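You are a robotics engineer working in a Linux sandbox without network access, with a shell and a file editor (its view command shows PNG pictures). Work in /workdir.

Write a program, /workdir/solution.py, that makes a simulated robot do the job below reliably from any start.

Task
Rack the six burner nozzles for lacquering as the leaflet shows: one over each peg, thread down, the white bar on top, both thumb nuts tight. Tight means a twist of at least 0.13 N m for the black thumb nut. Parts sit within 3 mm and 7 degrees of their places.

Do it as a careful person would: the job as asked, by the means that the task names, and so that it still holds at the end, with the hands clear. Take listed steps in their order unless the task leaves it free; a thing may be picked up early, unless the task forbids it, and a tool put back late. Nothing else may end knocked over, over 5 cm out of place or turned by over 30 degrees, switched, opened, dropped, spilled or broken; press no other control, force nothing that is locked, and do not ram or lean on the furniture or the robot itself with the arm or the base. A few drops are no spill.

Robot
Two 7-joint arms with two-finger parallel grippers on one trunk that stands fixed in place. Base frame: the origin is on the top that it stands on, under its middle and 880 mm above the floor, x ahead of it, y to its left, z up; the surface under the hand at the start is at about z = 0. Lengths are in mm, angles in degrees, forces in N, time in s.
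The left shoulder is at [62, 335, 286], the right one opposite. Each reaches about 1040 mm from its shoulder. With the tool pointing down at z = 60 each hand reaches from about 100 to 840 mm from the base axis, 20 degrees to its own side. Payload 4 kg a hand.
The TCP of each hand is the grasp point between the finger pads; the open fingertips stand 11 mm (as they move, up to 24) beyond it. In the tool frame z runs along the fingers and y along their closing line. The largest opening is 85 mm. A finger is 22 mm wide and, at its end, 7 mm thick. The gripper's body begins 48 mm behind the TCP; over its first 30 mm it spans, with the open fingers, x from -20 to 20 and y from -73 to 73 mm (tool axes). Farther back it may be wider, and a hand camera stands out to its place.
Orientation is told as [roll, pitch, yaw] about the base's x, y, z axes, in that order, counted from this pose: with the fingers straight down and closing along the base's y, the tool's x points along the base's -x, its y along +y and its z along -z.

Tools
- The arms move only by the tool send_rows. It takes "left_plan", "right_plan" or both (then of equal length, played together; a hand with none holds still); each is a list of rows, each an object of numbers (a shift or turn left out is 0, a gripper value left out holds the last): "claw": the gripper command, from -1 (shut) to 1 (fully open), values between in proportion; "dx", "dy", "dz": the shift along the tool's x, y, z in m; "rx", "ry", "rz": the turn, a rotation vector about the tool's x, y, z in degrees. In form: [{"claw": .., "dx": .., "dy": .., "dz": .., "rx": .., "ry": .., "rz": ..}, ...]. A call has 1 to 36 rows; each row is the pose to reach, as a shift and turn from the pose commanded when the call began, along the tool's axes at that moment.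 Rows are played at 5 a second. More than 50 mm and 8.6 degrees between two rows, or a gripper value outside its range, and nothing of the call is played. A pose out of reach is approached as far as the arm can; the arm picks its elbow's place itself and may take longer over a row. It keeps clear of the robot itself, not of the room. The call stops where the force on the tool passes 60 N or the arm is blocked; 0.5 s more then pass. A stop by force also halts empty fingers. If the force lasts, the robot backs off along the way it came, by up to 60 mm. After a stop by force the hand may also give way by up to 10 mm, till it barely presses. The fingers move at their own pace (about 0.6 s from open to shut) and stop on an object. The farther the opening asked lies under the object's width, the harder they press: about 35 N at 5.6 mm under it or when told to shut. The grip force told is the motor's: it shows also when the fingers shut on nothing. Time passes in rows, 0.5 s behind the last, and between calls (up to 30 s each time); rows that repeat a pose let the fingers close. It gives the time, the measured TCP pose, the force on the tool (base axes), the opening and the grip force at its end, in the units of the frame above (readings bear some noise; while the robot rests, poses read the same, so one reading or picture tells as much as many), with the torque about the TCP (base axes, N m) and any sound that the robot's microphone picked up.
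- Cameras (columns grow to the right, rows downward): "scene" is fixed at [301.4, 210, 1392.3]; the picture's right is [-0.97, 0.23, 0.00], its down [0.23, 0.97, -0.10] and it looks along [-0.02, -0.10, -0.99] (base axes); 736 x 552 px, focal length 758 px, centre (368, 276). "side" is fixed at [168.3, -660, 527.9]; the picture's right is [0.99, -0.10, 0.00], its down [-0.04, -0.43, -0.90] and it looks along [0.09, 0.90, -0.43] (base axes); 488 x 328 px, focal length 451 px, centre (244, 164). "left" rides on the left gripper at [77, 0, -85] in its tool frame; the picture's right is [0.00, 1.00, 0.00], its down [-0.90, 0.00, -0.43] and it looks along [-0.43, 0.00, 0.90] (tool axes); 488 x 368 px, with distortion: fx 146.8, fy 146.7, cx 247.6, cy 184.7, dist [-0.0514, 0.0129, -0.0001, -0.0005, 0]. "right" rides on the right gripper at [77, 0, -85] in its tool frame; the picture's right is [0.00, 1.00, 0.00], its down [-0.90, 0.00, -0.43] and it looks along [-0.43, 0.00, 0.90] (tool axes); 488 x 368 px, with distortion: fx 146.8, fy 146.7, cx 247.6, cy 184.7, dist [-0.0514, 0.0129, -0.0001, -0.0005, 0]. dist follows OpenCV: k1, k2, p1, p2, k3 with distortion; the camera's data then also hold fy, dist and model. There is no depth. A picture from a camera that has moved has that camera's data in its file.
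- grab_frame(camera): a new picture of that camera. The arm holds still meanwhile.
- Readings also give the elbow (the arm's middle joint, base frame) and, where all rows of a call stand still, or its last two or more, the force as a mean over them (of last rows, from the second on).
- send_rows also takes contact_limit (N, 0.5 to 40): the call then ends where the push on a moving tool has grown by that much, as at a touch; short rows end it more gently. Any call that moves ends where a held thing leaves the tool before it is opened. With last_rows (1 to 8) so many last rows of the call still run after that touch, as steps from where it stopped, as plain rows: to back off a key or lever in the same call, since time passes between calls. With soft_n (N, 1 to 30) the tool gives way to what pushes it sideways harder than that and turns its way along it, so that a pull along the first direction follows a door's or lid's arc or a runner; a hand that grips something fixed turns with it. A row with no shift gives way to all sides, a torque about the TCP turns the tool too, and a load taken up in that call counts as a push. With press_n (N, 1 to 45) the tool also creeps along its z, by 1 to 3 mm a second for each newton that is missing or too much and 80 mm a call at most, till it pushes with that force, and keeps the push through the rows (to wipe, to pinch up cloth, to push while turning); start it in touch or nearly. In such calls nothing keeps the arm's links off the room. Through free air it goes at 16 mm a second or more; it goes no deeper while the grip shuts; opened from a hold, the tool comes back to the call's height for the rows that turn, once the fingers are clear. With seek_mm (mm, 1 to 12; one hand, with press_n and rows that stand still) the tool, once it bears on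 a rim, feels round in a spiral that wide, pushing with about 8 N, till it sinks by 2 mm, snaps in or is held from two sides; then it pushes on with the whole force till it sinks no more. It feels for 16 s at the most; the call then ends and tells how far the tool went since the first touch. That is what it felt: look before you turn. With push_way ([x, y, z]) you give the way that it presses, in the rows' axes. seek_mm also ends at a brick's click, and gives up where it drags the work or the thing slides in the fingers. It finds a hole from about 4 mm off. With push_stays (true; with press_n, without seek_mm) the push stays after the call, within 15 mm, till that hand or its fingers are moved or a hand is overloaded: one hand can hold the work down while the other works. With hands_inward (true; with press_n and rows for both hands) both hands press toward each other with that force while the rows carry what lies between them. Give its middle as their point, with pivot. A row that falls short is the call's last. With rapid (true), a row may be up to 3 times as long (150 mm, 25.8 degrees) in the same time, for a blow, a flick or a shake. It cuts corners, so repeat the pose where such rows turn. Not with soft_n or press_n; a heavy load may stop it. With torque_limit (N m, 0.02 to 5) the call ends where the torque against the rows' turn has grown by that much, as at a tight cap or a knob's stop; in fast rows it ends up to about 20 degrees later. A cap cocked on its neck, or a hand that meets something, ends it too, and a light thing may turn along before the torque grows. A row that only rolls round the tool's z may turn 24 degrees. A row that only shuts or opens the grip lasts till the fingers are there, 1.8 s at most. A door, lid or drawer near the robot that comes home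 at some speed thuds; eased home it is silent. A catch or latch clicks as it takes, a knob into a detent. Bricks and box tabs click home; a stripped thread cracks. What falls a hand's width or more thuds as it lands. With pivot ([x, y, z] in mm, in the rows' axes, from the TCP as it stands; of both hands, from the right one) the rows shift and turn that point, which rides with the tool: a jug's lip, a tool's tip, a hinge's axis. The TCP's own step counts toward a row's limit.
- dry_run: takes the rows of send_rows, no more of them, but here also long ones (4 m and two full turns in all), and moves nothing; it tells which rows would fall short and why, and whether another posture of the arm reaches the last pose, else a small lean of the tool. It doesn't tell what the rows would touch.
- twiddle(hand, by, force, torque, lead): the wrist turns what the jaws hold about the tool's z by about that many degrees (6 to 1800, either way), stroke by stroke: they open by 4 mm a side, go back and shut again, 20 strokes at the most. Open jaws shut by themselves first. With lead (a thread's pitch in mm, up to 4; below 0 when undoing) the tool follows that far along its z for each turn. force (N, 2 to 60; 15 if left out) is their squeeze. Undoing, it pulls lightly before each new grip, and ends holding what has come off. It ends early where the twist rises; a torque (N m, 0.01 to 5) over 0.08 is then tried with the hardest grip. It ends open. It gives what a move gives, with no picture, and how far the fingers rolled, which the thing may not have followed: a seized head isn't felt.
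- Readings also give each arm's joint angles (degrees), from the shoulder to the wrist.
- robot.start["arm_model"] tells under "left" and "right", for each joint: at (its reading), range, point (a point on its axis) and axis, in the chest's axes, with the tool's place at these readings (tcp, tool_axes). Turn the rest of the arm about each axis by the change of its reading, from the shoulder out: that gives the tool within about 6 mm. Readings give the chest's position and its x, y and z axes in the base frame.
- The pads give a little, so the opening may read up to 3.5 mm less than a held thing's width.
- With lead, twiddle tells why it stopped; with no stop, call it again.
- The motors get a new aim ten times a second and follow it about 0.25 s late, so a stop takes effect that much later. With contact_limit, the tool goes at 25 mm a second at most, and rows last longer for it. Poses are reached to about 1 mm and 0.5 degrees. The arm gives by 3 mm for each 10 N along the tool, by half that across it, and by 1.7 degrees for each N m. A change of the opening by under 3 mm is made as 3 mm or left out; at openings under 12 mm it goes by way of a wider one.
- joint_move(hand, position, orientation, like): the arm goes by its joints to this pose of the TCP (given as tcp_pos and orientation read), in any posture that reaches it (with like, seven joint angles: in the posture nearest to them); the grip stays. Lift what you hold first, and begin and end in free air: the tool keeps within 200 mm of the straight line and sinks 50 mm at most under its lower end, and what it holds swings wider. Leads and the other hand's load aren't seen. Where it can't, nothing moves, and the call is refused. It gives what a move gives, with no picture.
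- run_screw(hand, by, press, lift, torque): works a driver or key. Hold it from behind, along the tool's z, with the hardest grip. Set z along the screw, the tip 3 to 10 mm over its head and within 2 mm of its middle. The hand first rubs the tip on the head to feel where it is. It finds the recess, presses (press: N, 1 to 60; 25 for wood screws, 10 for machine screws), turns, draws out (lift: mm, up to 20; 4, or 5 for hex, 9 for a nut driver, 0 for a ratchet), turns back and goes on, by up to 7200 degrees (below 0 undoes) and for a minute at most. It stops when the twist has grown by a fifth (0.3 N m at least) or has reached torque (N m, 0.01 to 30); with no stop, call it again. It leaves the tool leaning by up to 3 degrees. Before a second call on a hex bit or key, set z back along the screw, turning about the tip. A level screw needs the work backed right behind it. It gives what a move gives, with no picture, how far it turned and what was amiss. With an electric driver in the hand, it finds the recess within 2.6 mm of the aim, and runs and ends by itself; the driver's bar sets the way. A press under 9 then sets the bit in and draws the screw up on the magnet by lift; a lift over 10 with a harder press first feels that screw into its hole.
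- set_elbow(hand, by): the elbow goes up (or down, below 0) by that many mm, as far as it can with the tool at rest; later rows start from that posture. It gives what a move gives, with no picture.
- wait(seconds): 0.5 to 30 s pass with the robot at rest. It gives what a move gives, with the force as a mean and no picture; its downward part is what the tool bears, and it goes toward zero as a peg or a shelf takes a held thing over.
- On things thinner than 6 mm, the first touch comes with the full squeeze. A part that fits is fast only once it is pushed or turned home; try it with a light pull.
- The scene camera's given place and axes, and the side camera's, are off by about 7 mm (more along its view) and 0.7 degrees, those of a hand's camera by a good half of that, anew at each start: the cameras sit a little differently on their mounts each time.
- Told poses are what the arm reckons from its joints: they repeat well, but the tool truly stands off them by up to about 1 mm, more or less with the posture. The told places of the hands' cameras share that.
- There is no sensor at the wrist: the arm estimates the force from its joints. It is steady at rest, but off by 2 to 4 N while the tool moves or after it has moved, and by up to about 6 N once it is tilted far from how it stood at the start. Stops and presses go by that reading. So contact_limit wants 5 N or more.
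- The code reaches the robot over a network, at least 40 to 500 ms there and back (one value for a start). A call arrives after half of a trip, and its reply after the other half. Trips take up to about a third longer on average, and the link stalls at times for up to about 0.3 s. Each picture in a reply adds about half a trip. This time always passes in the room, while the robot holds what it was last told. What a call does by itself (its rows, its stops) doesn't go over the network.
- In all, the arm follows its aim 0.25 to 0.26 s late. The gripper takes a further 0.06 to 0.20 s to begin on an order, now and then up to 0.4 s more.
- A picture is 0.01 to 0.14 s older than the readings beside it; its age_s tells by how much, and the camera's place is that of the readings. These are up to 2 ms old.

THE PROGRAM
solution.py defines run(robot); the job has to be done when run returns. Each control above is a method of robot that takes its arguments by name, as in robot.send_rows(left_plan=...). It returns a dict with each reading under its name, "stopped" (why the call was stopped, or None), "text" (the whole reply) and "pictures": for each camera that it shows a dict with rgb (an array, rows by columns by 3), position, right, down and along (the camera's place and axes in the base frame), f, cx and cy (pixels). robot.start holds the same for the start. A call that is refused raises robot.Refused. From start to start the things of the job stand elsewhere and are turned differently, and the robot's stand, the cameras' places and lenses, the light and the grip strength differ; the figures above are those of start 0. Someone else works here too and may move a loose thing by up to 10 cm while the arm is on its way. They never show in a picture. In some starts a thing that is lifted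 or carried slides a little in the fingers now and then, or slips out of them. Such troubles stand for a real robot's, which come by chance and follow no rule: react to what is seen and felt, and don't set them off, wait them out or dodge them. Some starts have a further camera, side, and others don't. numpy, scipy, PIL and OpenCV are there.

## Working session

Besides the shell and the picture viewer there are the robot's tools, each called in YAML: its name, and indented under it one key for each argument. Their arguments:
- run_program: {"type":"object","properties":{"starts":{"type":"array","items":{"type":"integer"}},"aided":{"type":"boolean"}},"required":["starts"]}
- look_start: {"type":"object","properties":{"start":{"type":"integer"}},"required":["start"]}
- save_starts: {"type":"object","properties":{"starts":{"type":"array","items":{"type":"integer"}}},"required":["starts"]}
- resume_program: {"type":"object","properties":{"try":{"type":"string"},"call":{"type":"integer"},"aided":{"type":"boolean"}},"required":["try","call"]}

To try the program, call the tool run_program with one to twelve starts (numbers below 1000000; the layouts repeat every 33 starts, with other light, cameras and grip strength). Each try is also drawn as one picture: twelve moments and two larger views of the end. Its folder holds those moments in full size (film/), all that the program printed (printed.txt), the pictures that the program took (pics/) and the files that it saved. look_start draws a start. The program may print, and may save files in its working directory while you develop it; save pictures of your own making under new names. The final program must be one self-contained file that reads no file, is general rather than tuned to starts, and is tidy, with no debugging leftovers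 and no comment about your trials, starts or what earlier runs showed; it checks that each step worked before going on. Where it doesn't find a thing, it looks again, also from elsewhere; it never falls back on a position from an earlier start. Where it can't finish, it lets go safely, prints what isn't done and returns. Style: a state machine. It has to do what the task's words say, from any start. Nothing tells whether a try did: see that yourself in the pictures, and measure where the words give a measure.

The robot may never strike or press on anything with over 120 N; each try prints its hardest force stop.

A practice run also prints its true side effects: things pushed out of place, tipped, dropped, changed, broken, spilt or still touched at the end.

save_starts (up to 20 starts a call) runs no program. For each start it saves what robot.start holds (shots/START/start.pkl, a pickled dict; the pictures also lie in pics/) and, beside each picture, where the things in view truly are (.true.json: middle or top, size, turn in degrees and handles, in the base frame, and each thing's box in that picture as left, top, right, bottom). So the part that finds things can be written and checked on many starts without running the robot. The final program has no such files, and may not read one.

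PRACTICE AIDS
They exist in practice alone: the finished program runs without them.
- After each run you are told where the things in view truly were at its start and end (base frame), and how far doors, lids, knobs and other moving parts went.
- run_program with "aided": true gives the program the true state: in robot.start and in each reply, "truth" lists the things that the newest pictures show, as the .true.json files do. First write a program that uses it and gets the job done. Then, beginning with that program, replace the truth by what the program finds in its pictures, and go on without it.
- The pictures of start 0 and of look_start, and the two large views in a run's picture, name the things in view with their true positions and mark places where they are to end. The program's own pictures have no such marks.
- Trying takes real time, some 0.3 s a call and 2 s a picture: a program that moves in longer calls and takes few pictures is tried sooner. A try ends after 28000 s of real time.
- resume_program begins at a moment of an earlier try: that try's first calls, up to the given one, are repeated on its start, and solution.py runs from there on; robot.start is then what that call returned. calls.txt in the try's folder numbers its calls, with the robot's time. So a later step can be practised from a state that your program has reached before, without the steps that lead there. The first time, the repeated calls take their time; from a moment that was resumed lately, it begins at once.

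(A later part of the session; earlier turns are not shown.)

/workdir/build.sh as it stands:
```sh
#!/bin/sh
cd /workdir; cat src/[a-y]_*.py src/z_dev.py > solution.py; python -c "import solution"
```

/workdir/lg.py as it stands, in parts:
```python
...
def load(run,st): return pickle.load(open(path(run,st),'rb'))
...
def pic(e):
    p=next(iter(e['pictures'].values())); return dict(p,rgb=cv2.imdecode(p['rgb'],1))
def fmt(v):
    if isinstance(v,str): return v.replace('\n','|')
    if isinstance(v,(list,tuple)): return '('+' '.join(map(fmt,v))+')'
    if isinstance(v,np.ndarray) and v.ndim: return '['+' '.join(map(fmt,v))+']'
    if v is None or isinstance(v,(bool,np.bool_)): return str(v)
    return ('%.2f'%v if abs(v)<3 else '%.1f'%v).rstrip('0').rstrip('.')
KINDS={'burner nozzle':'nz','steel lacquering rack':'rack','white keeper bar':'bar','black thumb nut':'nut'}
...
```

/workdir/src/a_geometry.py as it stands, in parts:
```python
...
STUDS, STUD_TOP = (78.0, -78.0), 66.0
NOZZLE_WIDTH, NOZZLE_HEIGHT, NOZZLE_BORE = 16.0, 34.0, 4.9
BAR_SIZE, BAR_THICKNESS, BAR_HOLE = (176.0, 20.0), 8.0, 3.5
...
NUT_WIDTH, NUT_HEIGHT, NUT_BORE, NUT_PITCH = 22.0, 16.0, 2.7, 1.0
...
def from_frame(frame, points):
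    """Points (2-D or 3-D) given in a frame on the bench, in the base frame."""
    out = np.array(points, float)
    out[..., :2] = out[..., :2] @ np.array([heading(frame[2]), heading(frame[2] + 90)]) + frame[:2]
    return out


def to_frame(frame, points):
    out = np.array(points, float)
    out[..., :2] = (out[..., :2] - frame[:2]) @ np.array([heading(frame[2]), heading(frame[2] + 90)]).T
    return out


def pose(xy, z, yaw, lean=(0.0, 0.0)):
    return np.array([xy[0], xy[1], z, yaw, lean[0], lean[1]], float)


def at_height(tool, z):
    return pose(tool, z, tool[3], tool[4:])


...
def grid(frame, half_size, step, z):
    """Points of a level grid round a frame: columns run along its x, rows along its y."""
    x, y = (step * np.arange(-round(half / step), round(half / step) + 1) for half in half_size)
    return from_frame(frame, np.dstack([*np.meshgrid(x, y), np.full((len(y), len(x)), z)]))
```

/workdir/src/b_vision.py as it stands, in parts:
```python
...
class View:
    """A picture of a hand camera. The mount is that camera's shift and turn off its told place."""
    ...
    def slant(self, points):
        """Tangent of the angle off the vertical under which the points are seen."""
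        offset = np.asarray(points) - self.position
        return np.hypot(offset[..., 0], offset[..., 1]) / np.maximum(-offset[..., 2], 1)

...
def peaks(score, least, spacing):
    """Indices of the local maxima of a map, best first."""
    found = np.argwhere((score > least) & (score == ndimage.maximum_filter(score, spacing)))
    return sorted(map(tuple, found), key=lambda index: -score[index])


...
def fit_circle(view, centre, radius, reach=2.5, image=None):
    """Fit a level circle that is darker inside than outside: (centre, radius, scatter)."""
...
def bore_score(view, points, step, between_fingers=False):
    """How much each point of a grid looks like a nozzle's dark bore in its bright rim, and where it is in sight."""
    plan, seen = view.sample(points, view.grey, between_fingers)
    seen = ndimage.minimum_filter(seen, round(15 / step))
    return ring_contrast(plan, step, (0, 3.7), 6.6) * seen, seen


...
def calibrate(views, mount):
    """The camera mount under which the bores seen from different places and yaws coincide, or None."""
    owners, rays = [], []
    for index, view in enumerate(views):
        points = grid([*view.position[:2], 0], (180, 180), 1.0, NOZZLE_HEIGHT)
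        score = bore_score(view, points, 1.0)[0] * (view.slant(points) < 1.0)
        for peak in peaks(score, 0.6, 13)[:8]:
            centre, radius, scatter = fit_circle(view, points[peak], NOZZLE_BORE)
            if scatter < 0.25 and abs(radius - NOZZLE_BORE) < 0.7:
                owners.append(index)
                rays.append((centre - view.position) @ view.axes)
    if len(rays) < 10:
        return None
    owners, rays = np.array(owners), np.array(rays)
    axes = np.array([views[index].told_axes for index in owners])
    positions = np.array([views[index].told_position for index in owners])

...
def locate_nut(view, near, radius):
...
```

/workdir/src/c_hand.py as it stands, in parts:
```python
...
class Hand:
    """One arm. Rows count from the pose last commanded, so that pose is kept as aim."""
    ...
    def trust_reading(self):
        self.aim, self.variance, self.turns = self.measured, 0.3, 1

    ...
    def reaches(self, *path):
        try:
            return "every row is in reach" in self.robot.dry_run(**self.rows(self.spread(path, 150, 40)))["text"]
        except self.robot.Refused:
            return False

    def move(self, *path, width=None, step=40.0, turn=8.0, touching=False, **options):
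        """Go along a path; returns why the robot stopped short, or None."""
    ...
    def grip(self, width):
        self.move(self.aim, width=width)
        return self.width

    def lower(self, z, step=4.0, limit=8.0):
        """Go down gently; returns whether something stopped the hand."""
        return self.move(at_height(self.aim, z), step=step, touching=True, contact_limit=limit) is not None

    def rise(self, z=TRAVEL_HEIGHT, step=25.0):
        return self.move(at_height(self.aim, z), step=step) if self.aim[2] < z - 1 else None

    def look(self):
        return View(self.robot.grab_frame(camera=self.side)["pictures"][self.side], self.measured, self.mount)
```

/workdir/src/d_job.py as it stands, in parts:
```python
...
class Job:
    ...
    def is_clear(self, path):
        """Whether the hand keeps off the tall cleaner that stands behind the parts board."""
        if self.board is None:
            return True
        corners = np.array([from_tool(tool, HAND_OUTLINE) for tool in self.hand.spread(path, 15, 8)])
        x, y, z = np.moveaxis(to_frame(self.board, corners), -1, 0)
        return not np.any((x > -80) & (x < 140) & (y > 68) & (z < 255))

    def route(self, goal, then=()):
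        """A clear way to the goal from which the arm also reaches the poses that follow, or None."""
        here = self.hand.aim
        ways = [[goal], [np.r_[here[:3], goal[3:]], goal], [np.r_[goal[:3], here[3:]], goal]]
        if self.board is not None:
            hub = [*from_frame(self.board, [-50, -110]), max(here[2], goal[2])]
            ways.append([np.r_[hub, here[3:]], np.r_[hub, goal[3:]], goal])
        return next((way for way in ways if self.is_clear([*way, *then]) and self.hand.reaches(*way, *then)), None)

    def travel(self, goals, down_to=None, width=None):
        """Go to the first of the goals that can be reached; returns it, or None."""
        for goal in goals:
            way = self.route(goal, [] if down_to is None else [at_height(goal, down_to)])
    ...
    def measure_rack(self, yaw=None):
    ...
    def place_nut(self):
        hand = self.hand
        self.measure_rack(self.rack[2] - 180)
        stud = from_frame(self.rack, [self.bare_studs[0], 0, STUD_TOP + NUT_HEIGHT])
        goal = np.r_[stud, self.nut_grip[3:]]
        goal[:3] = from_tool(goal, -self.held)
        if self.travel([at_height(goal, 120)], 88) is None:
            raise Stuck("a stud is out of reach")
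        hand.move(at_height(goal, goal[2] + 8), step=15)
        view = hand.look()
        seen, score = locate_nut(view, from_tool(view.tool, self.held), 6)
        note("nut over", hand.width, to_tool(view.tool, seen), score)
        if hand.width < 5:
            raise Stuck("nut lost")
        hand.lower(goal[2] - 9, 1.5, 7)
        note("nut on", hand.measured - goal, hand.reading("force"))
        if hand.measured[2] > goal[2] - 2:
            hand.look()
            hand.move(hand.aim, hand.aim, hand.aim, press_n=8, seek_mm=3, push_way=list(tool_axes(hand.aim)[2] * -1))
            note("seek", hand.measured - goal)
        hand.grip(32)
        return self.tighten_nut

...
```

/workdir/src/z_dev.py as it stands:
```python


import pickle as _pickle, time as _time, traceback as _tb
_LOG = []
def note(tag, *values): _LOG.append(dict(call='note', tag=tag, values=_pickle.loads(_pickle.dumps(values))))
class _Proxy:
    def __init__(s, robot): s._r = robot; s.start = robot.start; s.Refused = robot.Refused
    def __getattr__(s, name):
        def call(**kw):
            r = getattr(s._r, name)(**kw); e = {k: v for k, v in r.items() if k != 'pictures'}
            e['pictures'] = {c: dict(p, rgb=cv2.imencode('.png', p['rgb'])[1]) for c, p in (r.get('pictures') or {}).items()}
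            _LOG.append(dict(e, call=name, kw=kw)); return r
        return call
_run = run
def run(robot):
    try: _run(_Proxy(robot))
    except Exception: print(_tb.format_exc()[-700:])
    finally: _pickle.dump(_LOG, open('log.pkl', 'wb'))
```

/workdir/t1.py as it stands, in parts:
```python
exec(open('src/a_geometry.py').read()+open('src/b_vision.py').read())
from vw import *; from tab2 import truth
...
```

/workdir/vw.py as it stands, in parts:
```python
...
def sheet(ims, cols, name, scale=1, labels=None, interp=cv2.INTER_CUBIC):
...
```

```bash
cd /workdir && python lg.py 13 4 | grep -v "stroke" | cut -c1-260; python lg.py 13 4 stroke | cut -c1-80 | head -32
```

```text
== 4
6 11s find rack 0.8 [248.2 33.7 -87.5]
7 11s find board 0.7 [411.1 60 -10]
35 28s mount [-3.4 1.73 -4.7 0.23 0.11 -0.02]
39 33s board [410.9 62 -10]
43 35s rack [245.8 36 -89.1] 0.93 -0.4
44 35s nozzles ([443.7 -120.5 1.81] [324.5 -128.9 1.78] [372.4 -18.5 1.68] [330.9 -167.6 1.68] [449.1 -72.7 1.67] [457.2 -38.5 1.58] [404.3 -67.8 0.95] [396.5 -146.6 0.82] [398.9 -104.4 0.79] [394 -183.8 0.65] [384.6 -225.8 0.64] [413.8 -88.8 0.48])
48 39s hover [443.7 -120.5] [0.3 0.32] 2.25 -59.1 0.19
52   pic nz[-0.3 1.2 -26.6] y-105 t1
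53 44s grip 15.6 [0.79 0.03 9.6] 1.56
57   pic nz[0.2 1.5 -27] y-135 t1
58 47s rack [245.8 36.3 -89] 1 -0.38
62   pic nz[0.3 0.6 -26.7] y-135 t1
63 49s over 15.6 [-0.11 -0.29 0] 0.97
65 52s in [0.11 -0.12 54.5 -0.16 -0.2 -0] [-1.6 -1 3.7]
71 57s hover [324.5 -128.9] [0.23 -0.4] 2.21 -29 0.57
75   pic nz[-0.6 -0.4 -27.1] y-96 t0
76 61s grip 15.6 [-0.42 -0.45 10.1] 0.97
80   pic nz[0.2 0.5 -27.7] y-156 t1
81 65s rack [245.6 35.8 -89] 1 -0.29
85   pic nz[-0.5 -0.3 -27] y-156 t0
86 67s over 15.6 [0.11 0.2 0] 1.61
87   STOP stopped in row 13 (right hand): the force on the tool changed by as mu [246.2 3.2 54.9]
88 70s in [-0 -0.05 54.9 0.22 0 0] [-3 -1.3 4.2]
94 74s hover [372.4 -18.5] [0.18 0.17] 2.12 -89 0
98   pic nz[-0.1 1 -26.3] y22 t1
99 78s grip 15.6 [0.45 -0.37 9.3] 1.91
103   pic nz[0.3 0.6 -26.9] y22 t1
104 81s rack [245.9 36.2 -89] 0.96 -0.39
108   pic nz[0 0.7 -26] y22 t1
109 83s over 15.6 [0.05 0.1 -0] 1.13
111 87s in [0.29 0.11 54.5 0.24 -0 0.1] [-2 0.1 2.5]
117 91s hover [330.9 -167.6] [-0.38 -0.26] 2.34 -89 0
121   pic nz[0.3 -1.1 -26.7] y-100 t0
122 96s grip 15.6 [-0.64 -0.12 9.7] 2.29
126   pic nz[-0.4 -0.3 -27] y-100 t0
127 99s rack [245.9 35.9 -89] 0.86 -0.35
131   pic nz[-0.5 -0.1 -27] y-100 t0
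132 102s over 15.6 [0.07 0.05 -0] 1.16
134 105s in [0.1 -0.06 54.6 -0.28 -0.1 0.1] [-1.1 -1.1 3.1]
140 110s hover [449.1 -72.7] [0.39 -0.01] 2.35 -89 3.3
144   pic nz[8.1 34.8 -26.8] y152 t0 nz[0.1 -0.2 -26.8] y-87 t1
145 115s grip 15.6 [-0.36 -0.4 9.8] 1.98
149   pic nz[0.2 0.3 -26.9] y-87 t1
150 118s rack [245.9 35.9 -89] 0.97 -0.38
154   pic nz[-0.3 0.1 -26.9] y-87 t1
155 121s over 15.6 [0.51 0.18 -0] 1.2
157 124s in [0.13 -0.63 54.8 -0.05 -0.1 0.1] [1 -1.8 2.7]
163 129s hover [457.2 -38.5] [0.05 0.44] 2.21 -89 0
167   pic nz[-0.4 0.6 -27.1] y152 t0
168 133s grip 15.6 [0.27 -0.18 10.1] 1.73
172   pic nz[-0.6 0.6 -27.5] y152 t0
173 137s rack [245.9 35.9 -89] 0.93 -0.35
177   pic nz[-0.1 0.9 -26.9] y152 t0
178 139s over 15.6 [0.06 -0.12 0] 1.1
180 143s in [0.85 -0.15 55.2 0.04 -0.2 0.1] [-0.4 -0.3 4.3]
186 148s bar 1 [405.8 36.4 -9.7] 1 0.32
192   pic bar[0 0 -18.9] y-10 t0
193 155s bar grip 20 [78.3 -0.12 15 -79 -0.61 14.8] ((3.4 0.04) (2.9 0.08))
197   pic bar[-0.5 -0.3 -18.9] y1 t0
198 158s rack [245.9 36.5 -89.1] 0.81 -0.31
202   pic bar[0.5 0.2 -18.6] y-89 t0
203 162s bar over 20 [-0.43 -0.25 0 -0.62 0.82 -0]
205 166s bar in [-0.13 -0.12 67 0 0 0] [-0.9 -1.7 4.2]
211 169s rack [245.7 36 -89] 0.91 -0.4
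215 171s nut [370.1 96.7 25] 1.3
219   pic nut[0 4 -42.6] y80 t0
220 178s nut hover [0.02 0.4 0] 0.59
223   pic nut[1 3.1 -21.5] y80 t0
224 181s nut grip 22 [0.37 -0 13.8] [-0.59 0.05 14.1] 0.45
228   pic nut[0.3 -2.7 -21.4] y92 t14
229 184s rack [245.7 36 -89.1] 1 -0.49
233   pic nut[0.9 2.7 -21.1] y80 t0
234 187s nut over 22 [-0.52 -0.17 14] 1.61
236 190s nut on [0.08 0.6 -7.9 -0.2 -0.3 0.01] [-1.2 0.7 6.2]
240   pic nut[-0.4 0 -38.8] y80 t0
241 193s nut height [246.8 -41.3 74] 1.56
272   STOP stopped in row 2 (right hand): the held thing left the tool; the comma [246.9 -42.4 84.8]
337   pic nut[-0.4 -1.2 -19.6] y-141 t0
338   STOP the twist at the wrist rose to the torque asked for [245.9 -42.6 79.6]
345 345s rack [245.3 34.9 -89.4] 0.96 -0.38
349 347s nut [458.9 81.3 25] 1.93
353   pic nut[-0.1 1.9 -42.2] y80 t0
354 355s nut hover [0.3 0.58 0] 0.41
357   pic nut[0.9 2.5 -21.3] y80 t0
358 357s nut grip 22 [0.56 0 13.6] [0.05 -2.32 13.7] 0.24
362   pic nut[0 -1.8 -20.7] y91 t14
363 361s rack [245 34.9 -89.5] 1 -0.47
367   pic nut[0.4 2.4 -21.5] y80 t0
368 364s nut over 22 [0.53 0.2 13.6] 1.33
369   STOP stopped in row 10 (right hand): the force on the tool changed by as mu [243.8 110.7 92.6]
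370 366s nut on [0.04 0.53 -2.69 0.1 0 0.02] [-2.2 -1.2 3.1]
374   pic nut[0.8 0.2 -39.1] y81 t0
375 369s nut height [244.8 113.5 74] 1.71
416   STOP stopped in row 3 (right hand): the held thing left the tool; the comma [243.5 112.1 83.2]
471   pic nut[-0.2 0.3 -17.8] y-127 t0
472   STOP the twist at the wrist rose to the torque asked for [243.3 111.6 78.7]
479 532s rack [244.3 33.3 -89] 0.95 -0.35
== 4
253 202s stroke 168 21.6 1.8 0.23 [-1.6 -0.9 1.6]
258 210s stroke 336 21.6 3.3 0.16 [-1.1 0 1.4]
263 218s stroke 504 22 17 0.28 [-0.3 0.9 3.4]
268 226s stroke 672 21.6 4 0.16 [-1.1 -2.8 2.9]
273 232s stroke 840 22 34.2 0.38 [-1.6 -1.6 1.4]
278 238s stroke 1008 22 4.1 0.12 [-0.7 1.4 1.4]
283 245s stroke 1176 22 3.6 0.04 [1.3 -0.4 2.5]
288 253s stroke 1344 21.6 3.3 0.19 [-1.4 -2.3 1.7]
293 260s stroke 1512 21.6 3.4 0.42 [-1.6 -2.4 2.3]
298 268s stroke 1680 21.6 16.8 0.27 [-1.8 -2.8 1.5]
303 276s stroke 1848 22 2.7 0.09 [0.2 1.2 1.7]
308 283s stroke 2016 22 3.2 0.33 [-2.2 -2 2.1]
313 291s stroke 2184 22 2.6 0.15 [-0.3 -1.2 2]
318 298s stroke 2352 21.6 3.5 0.29 [-2.1 -2.5 2.6]
323 306s stroke 2520 22 3.4 0.25 [-2.5 -1.7 2]
328 313s stroke 2688 21.6 3 -0.03 [-1.7 -0.4 2.1]
333 322s stroke 2856 22 3.3 0.16 [-0.3 -0.6 0.1]
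387 378s stroke 168 21.6 2.1 0.06 [0.1 -1 1.7]
392 386s stroke 336 21.6 3.2 0.1 [-0.3 1.4 0]
397 394s stroke 504 22 16.7 0.19 [1.1 -1.9 2.1]
402 401s stroke 672 21.6 3.9 0.2 [-1.8 -1.4 2.1]
407 408s stroke 840 21.6 3.5 0.04 [-1.5 1.5 -1.1]
412 418s stroke 1008 21.6 21.3 0.03 [-3.2 0.2 2.4]
417 425s stroke 1176 21.6 24 0.33 [-2 -1.8 1.3]
422 432s stroke 1344 22 17 0.15 [-1.4 -1.4 1.3]
427 439s stroke 1512 21.6 3 0.17 [-1.2 -1.4 2.4]
432 446s stroke 1680 21.6 2.8 0.24 [-1.8 -0.5 1.9]
437 454s stroke 1848 21.6 4 0.27 [1.8 -2.5 2.9]
442 462s stroke 2016 22 34.6 0.22 [-0.6 -0.5 1.6]
447 470s stroke 2184 21.6 2.4 0.13 [-3.4 1.5 1.9]
452 478s stroke 2352 21.6 3.8 0.16 [-2.2 3.1 1.5]
```

```bash
cd /workdir && python lg.py 13 all find,board,mount,stop | cut -c1-150
```

```text
== 1
7 11s find rack 0.89 [231.4 139.5 -77.5]
8 11s find board 0.83 [384.5 196.8 17.5]
36 30s mount [-2.8 -1.09 -2.8 -0.18 -0.54 -0.04]
40 35s board [379.5 196.2 17.5]
== 2
6 10s find rack 0.93 [228.9 142.2 -90]
7 10s find board 0.84 [375.8 179.5 -7.5]
35 30s mount [1.74 0.48 -1.81 -0.15 0.15 0.17]
39 35s board [379.7 180.6 -7.5]
257   STOP stopped in row 3 (right hand): the held thing left the tool; the comma [227.3 65.6 86.5]
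307   STOP stopped in row 2 (right hand): the held thing left the tool; the comma [227.1 64.5 80.5]
312   STOP stopped in row 2 (right hand): the held thing left the tool; the comma [226.5 63.7 79.3]
322   STOP stopped in row 3 (right hand): the held thing left the tool; the comma [225.2 63.7 80.4]
471   STOP stopped in row 2 (right hand): the held thing left the tool; the comma [232.2 218.5 82.3]
486   STOP stopped in row 1 (right hand): the held thing left the tool; the comma [232.1 218.3 80.8]
537   STOP the twist at the wrist rose to the torque asked for [232.2 218.4 79.3]
== 3
6 13s find rack 0.91 [244.4 70.9 -87.5]
7 13s find board 0.7 [384.5 125.8 5]
35 41s mount [-5.5 0.5 -8.5 -0.36 -0.13 -0.1]
39 46s board [380.1 125.9 5]
338   STOP the twist at the wrist rose to the torque asked for [238.8 -6 80.7]
577   STOP the twist at the wrist rose to the torque asked for [232.7 149.9 80.9]
== 4
6 11s find rack 0.8 [248.2 33.7 -87.5]
7 11s find board 0.7 [411.1 60 -10]
35 28s mount [-3.4 1.73 -4.7 0.23 0.11 -0.02]
39 33s board [410.9 62 -10]
87   STOP stopped in row 13 (right hand): the force on the tool changed by as mu [246.2 3.2 54.9]
272   STOP stopped in row 2 (right hand): the held thing left the tool; the comma [246.9 -42.4 84.8]
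338   STOP the twist at the wrist rose to the torque asked for [245.9 -42.6 79.6]
369   STOP stopped in row 10 (right hand): the force on the tool changed by as mu [243.8 110.7 92.6]
416   STOP stopped in row 3 (right hand): the held thing left the tool; the comma [243.5 112.1 83.2]
472   STOP the twist at the wrist rose to the torque asked for [243.3 111.6 78.7]
== 5
7 10s find rack 0.86 [215 170.7 -87.5]
8 10s find board 0.83 [368.5 231.5 2.5]
36 30s mount [0.98 1.08 3.5 -0.19 0.07 -0.02]
40 35s board [369 226.5 2.5]
236   STOP stopped in row 12 (right hand): the force on the tool changed by as mu [221.3 86.3 87.2]
339   STOP the twist at the wrist rose to the torque asked for [220 89.6 79.8]
518   STOP stopped in row 5 (right hand): the held thing left the tool; the comma [216.3 247 81.6]
528   STOP stopped in row 5 (right hand): the held thing left the tool; the comma [216.4 247.2 82.5]
534   STOP the twist at the wrist rose to the torque asked for [215.8 247.5 81.8]
== 6
6 14s find rack 0.84 [204.6 78.3 -90]
7 14s find board 0.83 [360.6 130.3 0]
```

```bash
cd /workdir && python - <<'E'
from lg import *
for st in (2,3,4,5):
    L=load(13,st); print('==',st)
    for i,e in enumerate(L):
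        if e['call']=='twiddle':
            b=L[i-1]; a=next(x for x in L[i:] if x['call']=='grab_frame')
            f=lambda g:[(t['name'][-4:],t['centre'],t['yaw'],t['foot_top_z']) for t in g['truth'] if 'thumb' in t['name'] and t['centre'][2]>40 or 'steel' in t['name']]
            print(f(b)); print('   ',[l for l in e['text'].split('\n') if not l.startswith(('left','right','chest'))],L[i-2]['clock'],e['right_moment']); print(f(a))
E
python lg.py 13 2 'nut,stroke' | cut -c1-80 | head -26
```

```text
== 2
[('rack', [229.0, 141.0, 33.0], -93.0, [0.0, 66.0]), (' nut', [225.0, 63.0, 60.0], 33.0, [52.0, 68.0])]
    ['clock: 342.7', 'fingers rolled: 120.0', 'strokes: 2'] 334.2 [-0.03, 0.12, -0.09]
[('rack', [229.0, 141.0, 33.0], -93.0, [0.0, 66.0]), (' nut', [225.0, 63.0, 60.0], -87.0, [52.0, 68.0])]
[('rack', [228.0, 141.0, 33.0], -93.0, [0.0, 66.0]), (' nut', [224.0, 63.0, 60.0], -86.0, [52.0, 68.0]), (' nut', [232.0, 219.0, 61.0], 106.0, [53.0, 69.0])]
    ['clock: 581.5', 'fingers rolled: 2.0', 'strokes: 2', 'stopped: the twist at the wrist rose to the torque asked for'] 570.1 [0.13, 0.03, -0.04]
[('rack', [228.0, 141.0, 33.0], -93.0, [0.0, 66.0]), (' nut', [224.0, 63.0, 60.0], -86.0, [52.0, 68.0]), (' nut', [232.0, 219.0, 61.0], 96.0, [53.0, 69.0])]
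== 3
[('rack', [235.0, 72.0, 33.0], -88.0, [0.0, 66.0]), (' nut', [238.0, -6.0, 60.0], -152.0, [52.0, 68.0])]
    ['clock: 432.4', 'fingers rolled: 2.0', 'strokes: 2', 'stopped: the twist at the wrist rose to the torque asked for'] 420.2 [-0.28, -0.04, 0.01]
[('rack', [235.0, 72.0, 33.0], -88.0, [0.0, 66.0]), (' nut', [238.0, -6.0, 60.0], -152.0, [52.0, 68.0])]
[('rack', [235.0, 72.0, 33.0], -88.0, [0.0, 66.0]), (' nut', [238.0, -6.0, 60.0], -151.0, [52.0, 68.0]), (' nut', [232.0, 150.0, 61.0], 154.0, [53.0, 69.0])]
    ['clock: 760.4', 'fingers rolled: 2.0', 'strokes: 2', 'stopped: the twist at the wrist rose to the torque asked for'] 747.7 [0.01, -0.02, 0.06]
[('rack', [235.0, 72.0, 33.0], -88.0, [0.0, 66.0]), (' nut', [237.0, -6.0, 60.0], -151.0, [52.0, 68.0]), (' nut', [232.0, 150.0, 61.0], 156.0, [53.0, 69.0])]
== 4
[('rack', [245.0, 35.0, 33.0], -89.0, [0.0, 66.0]), (' nut', [246.0, -43.0, 60.0], -141.0, [52.0, 68.0])]
    ['clock: 339.2', 'fingers rolled: 2.0', 'strokes: 2', 'stopped: the twist at the wrist rose to the torque asked for'] 327.8 [0.31, 0.11, 0.13]
[('rack', [245.0, 35.0, 33.0], -89.0, [0.0, 66.0]), (' nut', [246.0, -43.0, 60.0], -144.0, [52.0, 68.0])]
[('rack', [245.0, 34.0, 33.0], -89.0, [0.0, 66.0]), (' nut', [246.0, -44.0, 60.0], -138.0, [52.0, 68.0]), (' nut', [243.0, 112.0, 61.0], -127.0, [53.0, 69.0])]
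    ['clock: 525.6', 'fingers rolled: 83.0', 'strokes: 2', 'stopped: the twist at the wrist rose to the torque asked for'] 507.3 [-0.13, 0.11, 0.17]
[('rack', [245.0, 34.0, 33.0], -89.0, [0.0, 66.0]), (' nut', [246.0, -44.0, 60.0], -138.0, [52.0, 68.0]), (' nut', [243.0, 112.0, 61.0], 142.0, [53.0, 69.0])]
== 5
[('rack', [219.0, 168.0, 33.0], -89.0, [0.0, 66.0]), (' nut', [220.0, 90.0, 60.0], -152.0, [52.0, 68.0])]
    ['clock: 367.1', 'fingers rolled: 2.0', 'strokes: 2', 'stopped: the twist at the wrist rose to the torque asked for'] 355.8 [-0.2, 0.33, -0.11]
[('rack', [219.0, 168.0, 33.0], -89.0, [0.0, 66.0]), (' nut', [220.0, 90.0, 60.0], -153.0, [52.0, 68.0])]
[('rack', [218.0, 168.0, 33.0], -89.0, [0.0, 66.0]), (' nut', [220.0, 90.0, 60.0], -152.0, [52.0, 68.0]), (' nut', [217.0, 246.0, 61.0], 158.0, [53.0, 69.0])]
    ['clock: 614.9', 'fingers rolled: 12.0', 'strokes: 2', 'stopped: the twist at the wrist rose to the torque asked for'] 602.4 [-0.14, 0.43, -0.14]
[('rack', [218.0, 168.0, 33.0], -89.0, [0.0, 66.0]), (' nut', [220.0, 90.0, 60.0], -152.0, [52.0, 68.0]), (' nut', [217.0, 246.0, 61.0], 159.0, [53.0, 69.0])]
== 2
215 178s nut [338.2 214.4 25] 1.27
220 185s nut hover [0.03 0.85 0] 0.6
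224 188s nut grip 22 [-0.14 0 14.4] [-1.13 -0.15 14.6] 0.28
234 195s nut over 22 [-1.46 0.69 14.7] 1.79
236 198s nut on [0.27 0.31 -7.8 0.09 -0.01 -0.08] [-0.6 -0.6 3.1]
241 202s nut height [228.4 66.4 74] 1.64
253 212s stroke 168 21.7 1.7 0.04 [2.1 3.8 0.3]
258 219s stroke 336 21.7 15.9 -0.03 [-0.6 0.8 -3.1]
263 226s stroke 504 22 18.1 0.04 [1.5 -0.9 1.3]
268 234s stroke 672 21.7 5.3 0.02 [-0.4 -1.5 0]
273 242s stroke 840 22 17.2 -0.03 [-1.7 -3.4 2.6]
278 250s stroke 1008 21.7 3.5 0.01 [-1.5 -3.3 -1.4]
283 258s stroke 1176 22 18 -0.02 [-1 -3.4 -0.3]
288 266s stroke 1344 21.7 4.4 -0.06 [0.3 -4.3 0.6]
293 274s stroke 1512 21.7 2.9 -0.15 [0.8 -4.9 -0.2]
298 282s stroke 1680 22 17.9 -0.1 [-0.1 -4.7 0]
303 290s stroke 1848 21.7 4.5 -0.11 [0.3 -3.8 -0.4]
308 297s stroke 2016 21.7 35.2 -0.04 [1.3 -2.4 -0.1]
313 301s stroke 2184 21.7 35.2 -0.18 [0 0.2 -1.4]
318 307s stroke 2352 21.7 4 -0.17 [2 -1 0.3]
323 314s stroke 2520 21.7 19.7 -0.06 [0.9 -1.2 -1.9]
328 320s stroke 2688 22 17 -0.2 [1.7 -1 -0.5]
333 328s stroke 2856 22 2.9 -0.06 [-0.1 -4 0]
353 353s nut [428.1 201.7 25] 2.19
358 360s nut hover [-1.28 0.83 0] 0.38
```

View /workdir/runs/013_start2/film.png

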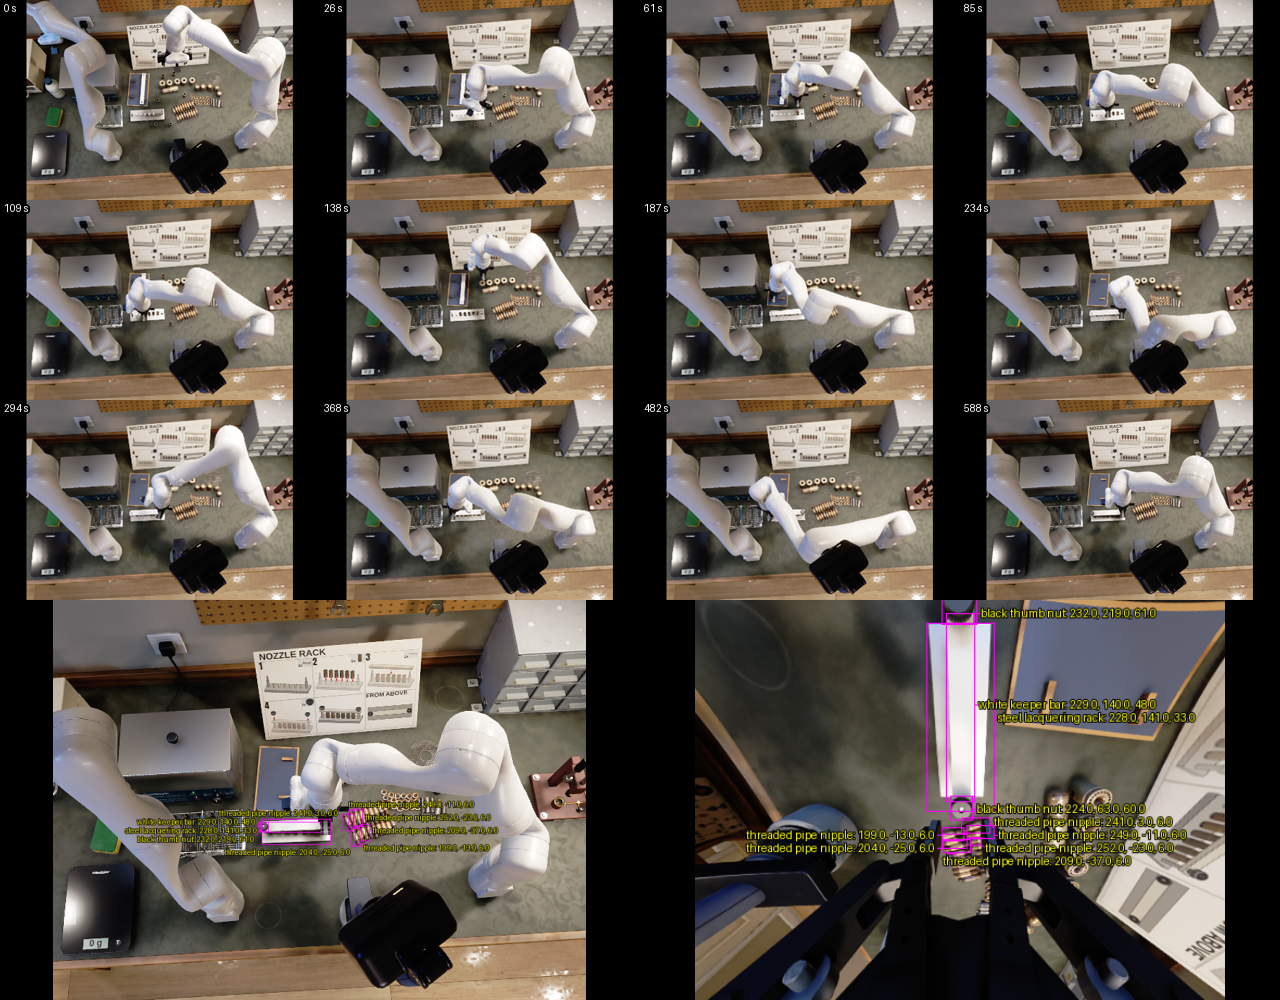

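```bash
cd /workdir && cat >> lg.py <<'E'
def views(run,st,S):
    """[(index, View, truth, following note tag)] with the run's calibrated mount"""
    L=load(run,st); m=[e['values'][0] for e in L if e.get('tag')=='mount']; m=m[0] if m else np.zeros(6); out=[]
    h=S.Hand.__new__(S.Hand); h.aim=np.array([0,0,0,-110.,0,0])
    for i,e in enumerate(L):
        if 'right_tcp_pos' in e: h.reply=e
        if e['call']=='grab_frame':
            h.side=e['kw']['camera']; p=pic(e); v=S.View(p,h.measured,m); v.rgb=p['rgb']; v.truth=e.get('truth') or []; v.i=i; v.width=h.width
            v.tag=L[i+1]['tag'] if i+1<len(L) and L[i+1]['call']=='note' else ''; v.note=L[i+1].get('values') if v.tag else None; out.append(v)
    return out
def tr(v,k): return [t for t in v.truth if KINDS.get(t['name'])==k]
E
python - <<'E'
from lg import *; from vw import *; import solution as S
L=load(13,1)
for e in L[-8:]: print(e['call'],e.get('right_tcp_pos'),e.get('text','')[:150] if e['call']=='dry_run' else '')
V=views(13,6,S)
ims=[]
for view in V[1:]:
    points = S.grid([*view.position[:2], 0], (180, 180), 1.0, 34)
    score = S.bore_score(view, points, 1.0)[0] * (view.slant(points) < 1.0)
    print([fmt((score[p],*S.fit_circle(view,points[p],4.9)[1:])) for p in S.peaks(score,.6,13)[:8]])
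sheet([v.rgb[:230] for v in V[1:]],3,'a')
for e in load(13,2)[245:300]:
    if e['call']=='send_rows' and len(e['kw']['right_plan'])>2: print(e['clock'],e['right_orientation'][2],e['right_joint angles'],e['right_elbow'])
E
```

```text
send_rows [212.1, 194.9, 114.9] 
send_rows [212.3, 194.2, 91.5] 
grab_frame None 
note None 
send_rows [212.1, 194.2, 54.7] 
note None 
send_rows [212.1, 194.2, 54.7] 
send_rows [212.6, 194.6, 105.5] 
['(2.34 5.8 0.03)', '(2.24 5.6 0.07)', '(2.24 5.6 0.1)', '(2.04 5.8 0.2)', '(1.42 5.8 0.19)', '(1.18 5.8 0.91)', '(1.13 6 0.2)', '(1.01 5.9 0.26)']
['(2.5 5.7 0.04)', '(2.49 5.7 0.05)', '(2.09 5.8 0.17)', '(2.06 5.9 0.16)', '(2.03 5.6 0.3)', '(1.8 5.8 0.09)', '(1.32 6.1 0.18)', '(1.02 3.9 0.46)']
['(1.97 6.4 0.18)', '(1.81 6.5 0.09)', '(1.71 6.1 0.19)', '(1.65 5.8 0.05)', '(1.61 5.6 0.1)', '(1.26 5.6 0.06)', '(0.99 6 0.22)', '(0.9 6.3 0.4)']
['(2.2 5.8 0.07)', '(1.72 6 0.15)', '(1.7 6.1 0.22)', '(0.94 4.3 0.52)', '(0.91 5.3 0.33)', '(0.84 4.9 1.13)', '(0.82 6.3 0.26)', '(0.79 3.8 0.92)']
['(2.42 5.7 0.11)', '(1.92 5.8 0.04)', '(1.9 5.8 0.24)', '(1.76 6 0.17)', '(1.63 5.9 0.24)', '(1.61 5.9 0.32)', '(1.2 6.4 0.2)', '(1.2 5.4 0.62)']
['(2.59 5.6 0.11)', '(2.34 5.7 0.09)', '(1.69 5.9 0.08)', '(1.18 5.2 0.55)', '(1.07 4.7 0.83)', '(1.04 5.2 0.52)', '(1.03 3.4 0.04)', '(0.88 4.1 0.94)']
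['(2.27 5.5 0.18)', '(1.74 5.9 0.07)', '(1.05 5.7 0.35)', '(0.96 4.4 0.34)', '(0.88 4.6 0.71)', '(0.85 5.6 0.52)', '(0.8 4.6 0.63)', '(0.8 4.2 0.24)']
['(1.8 5.8 0.07)', '(1.38 5.8 0.39)', '(1.08 4.3 0.31)', '(0.98 5.1 0.81)', '(0.96 4.9 0.5)', '(0.94 5 0.56)', '(0.91 4.7 0.48)', '(0.91 5 0.95)']
['(0.93 4.2 0.47)', '(0.93 4.8 0.41)', '(0.81 3.8 0.27)', '(0.81 4.8 0.52)', '(0.79 4.5 0.52)', '(0.76 5 0.63)', '(0.72 5.3 0.6)', '(0.72 4.8 0.85)']
['(0.96 4.4 0.69)', '(0.85 4.3 0.57)', '(0.85 4.6 0.66)', '(0.75 4.7 0.16)', '(0.74 4.8 0.48)', '(0.73 4.3 0.51)', '(0.71 4.6 0.53)', '(0.71 4.6 0.5)']
208.1 -109.3 [74.6, 33.0, 11.0, 107.7, -9.1, 40.2, 12.4] [126.1, -110.1, 637.9]
212.4 82.5 [106.6, 47.5, 64.3, 109.1, -51.6, 58.3, -116.3] [-21.0, -26.9, 566.0]
216.7 -109.3 [43.2, 38.6, -35.7, 106.5, 31.4, 45.0, -25.2] [253.9, -157.2, 617.2]
219.2 -170.1 [73.5, 33.0, 9.4, 107.9, -7.8, 39.7, -49.7] [130.2, -111.0, 638.1]
221.8 -109.3 [42.0, 39.3, -37.5, 106.5, 32.8, 45.5, -26.4] [260.1, -159.1, 614.0]
225.8 82.1 [105.3, 45.8, 60.8, 109.0, -48.9, 56.1, -119.2] [-12.0, -33.0, 575.1]
230.2 -109.2 [41.9, 39.4, -37.8, 106.5, 33.2, 45.4, -26.6] [261.0, -158.0, 613.0]
234.0 82.6 [105.2, 45.7, 60.5, 109.3, -49.1, 55.6, -118.7] [-11.9, -32.9, 576.0]
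237.9 -109.6 [41.9, 39.5, -37.9, 106.7, 33.8, 45.4, -27.6] [262.0, -158.0, 613.0]
241.8 82.2 [105.2, 45.6, 60.5, 109.3, -48.9, 55.7, -119.2] [-11.9, -34.2, 576.1]
245.8 -109.0 [41.8, 39.6, -38.0, 106.4, 33.4, 45.7, -26.6] [262.0, -158.0, 612.0]
249.6 82.0 [105.4, 45.7, 60.5, 109.5, -49.2, 55.3, -119.2] [-12.9, -32.8, 574.9]
253.6 -109.3 [40.5, 40.3, -40.1, 106.6, 35.5, 46.0, -28.7] [268.9, -161.0, 609.1]
257.8 82.0 [103.5, 44.1, 57.1, 109.4, -46.8, 53.5, -121.2] [-0.9, -39.9, 584.0]
262.2 -109.2 [39.8, 40.8, -41.5, 106.7, 37.0, 46.6, -30.1] [272.9, -161.1, 607.0]
266.1 82.3 [104.2, 44.8, 58.3, 109.4, -47.6, 54.1, -120.3] [-6.0, -37.2, 579.9]
270.0 -109.3 [41.4, 40.0, -38.5, 106.7, 34.4, 45.5, -27.8] [265.2, -157.9, 611.0]
273.8 82.1 [104.6, 45.7, 59.5, 109.1, -48.6, 55.2, -119.6] [-7.9, -33.0, 575.9]
277.8 -109.3 [43.3, 39.0, -35.4, 106.7, 31.6, 44.3, -25.2] [254.9, -155.0, 615.1]
281.8 82.4 [105.4, 46.4, 61.0, 109.4, -50.0, 55.8, -118.1] [-12.9, -29.9, 572.1]
```

View /workdir/v/a.png

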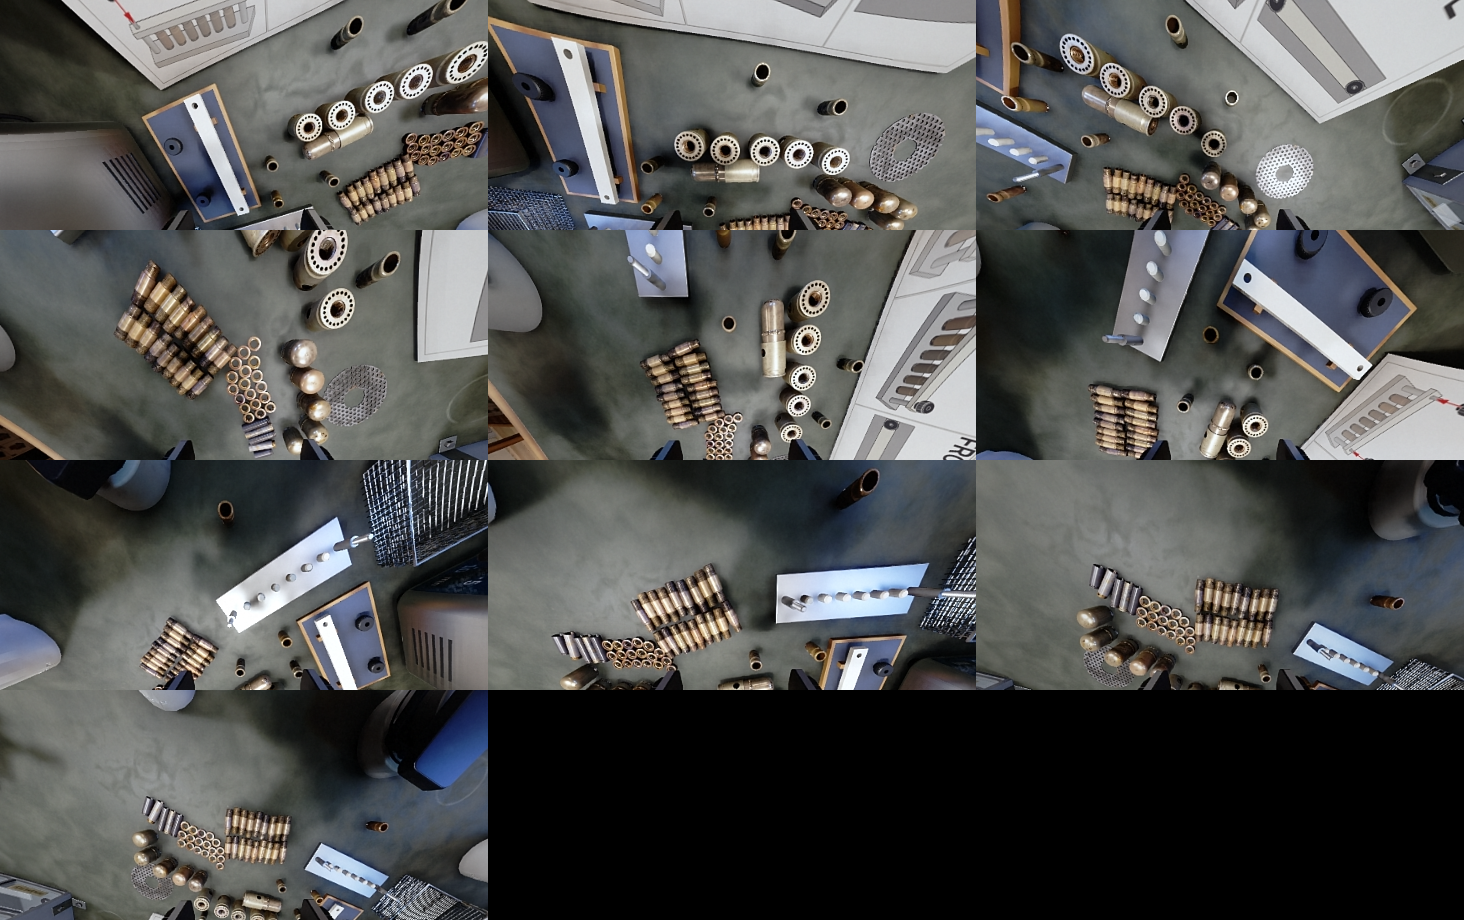

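```bash
cd /workdir && cat > ed.py <<'E'
import re
def sub(f,a,b,n=1):
    p='/workdir/src/'+f+'.py'; s=open(p).read(); assert s.count(a)>=1 and (n==0 or s.count(a)==n),(s.count(a),a); open(p,'w').write(s.replace(a,b))
def setdef(f,name,new):
    """replace a function or method (by name) with new text"""
    p='/workdir/src/'+f+'.py'; L=open(p).read().split('\n')
    I=[i for i,l in enumerate(L) if re.match(r'\s*(def|class) '+name+r'\b',l)]; assert len(I)==1,(name,I); i=I[0]; ind=len(L[i])-len(L[i].lstrip()); j=i+1
    while j<len(L) and (not L[j].strip() or len(L[j])-len(L[j].lstrip())>ind): j+=1
    while not L[j-1].strip(): j-=1
    open(p,'w').write('\n'.join(L[:i]+(new.strip('\n').split('\n') if new else [])+L[j+(0 if new else 1 if ind else 2):]))
E
python - <<'E'
from ed import *
sub('a_geometry','34.0, 4.9','34.0, 5.3')
sub('b_vision','abs(radius - NOZZLE_BORE) < 0.7','abs(radius - NOZZLE_BORE) < 1.0')
setdef('d_job','route','''
    def route(self, goal, then=()):
        """A clear way to the goal from which the arm also reaches the poses that follow, or None."""
        here = self.hand.aim
        ways = [[goal], [np.r_[here[:3], goal[3:]], goal], [np.r_[goal[:3], here[3:]], goal]]
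        if self.board is not None:
            out, back = (np.r_[from_frame(self.board, np.minimum(to_frame(self.board, end[:2]), (np.inf, -50))), end[2:]]
                         for end in (here, goal))
            hub = [*from_frame(self.board, [-50, -110]), max(here[2], goal[2])]
            ways += [[out, back, goal], [out, np.r_[hub, here[3:]], np.r_[hub, goal[3:]], back, goal]]
        return next((way for way in ways if self.is_clear([*way, *then]) and self.hand.reaches(*way, *then)), None)
''')
setdef('d_job','tighten_nut','''
    def twist(self, x, z):
        hand = self.hand
        stud = from_frame(self.rack, [x, 0])
        goal = self.travel([pose(stud, 105, self.rack[2] - 150)], 81)
        view = hand.look()
        note("nut height", *locate_nut(view, np.r_[stud, z - 14], 6))
        hand.lower(z)
        done = 0
        for _ in range(6):
            hand.reply = self.robot.twiddle(hand="right", by=720, force=15, torque=0.2, lead=NUT_PITCH)
            hand.trust_reading()
            done += hand.reply["fingers rolled"]
            note("twiddle", done, hand.reply["strokes"], hand.aim - goal * [1, 1, 0, 1, 1, 1])
            if hand.reply["stopped"]:
                break
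            hand.move(at_height(hand.aim, max(z - done / 360, 82)))
        hand.grip(32)
        hand.rise(105)
        hand.look()

    def tighten_nut(self):
        self.hand.rise(105)
        self.twist(self.bare_studs.pop(0), 88)
        self.measure_rack(self.rack[2] - 180)
        return self.pick_nut if self.bare_studs else self.retighten

    def retighten(self):
        for x in STUDS * 2:
            self.twist(x, 82)
        self.measure_rack(self.rack[2] - 180)
        self.hand.rise(220)
''')
E
./build.sh
```

```text
(no output)
```

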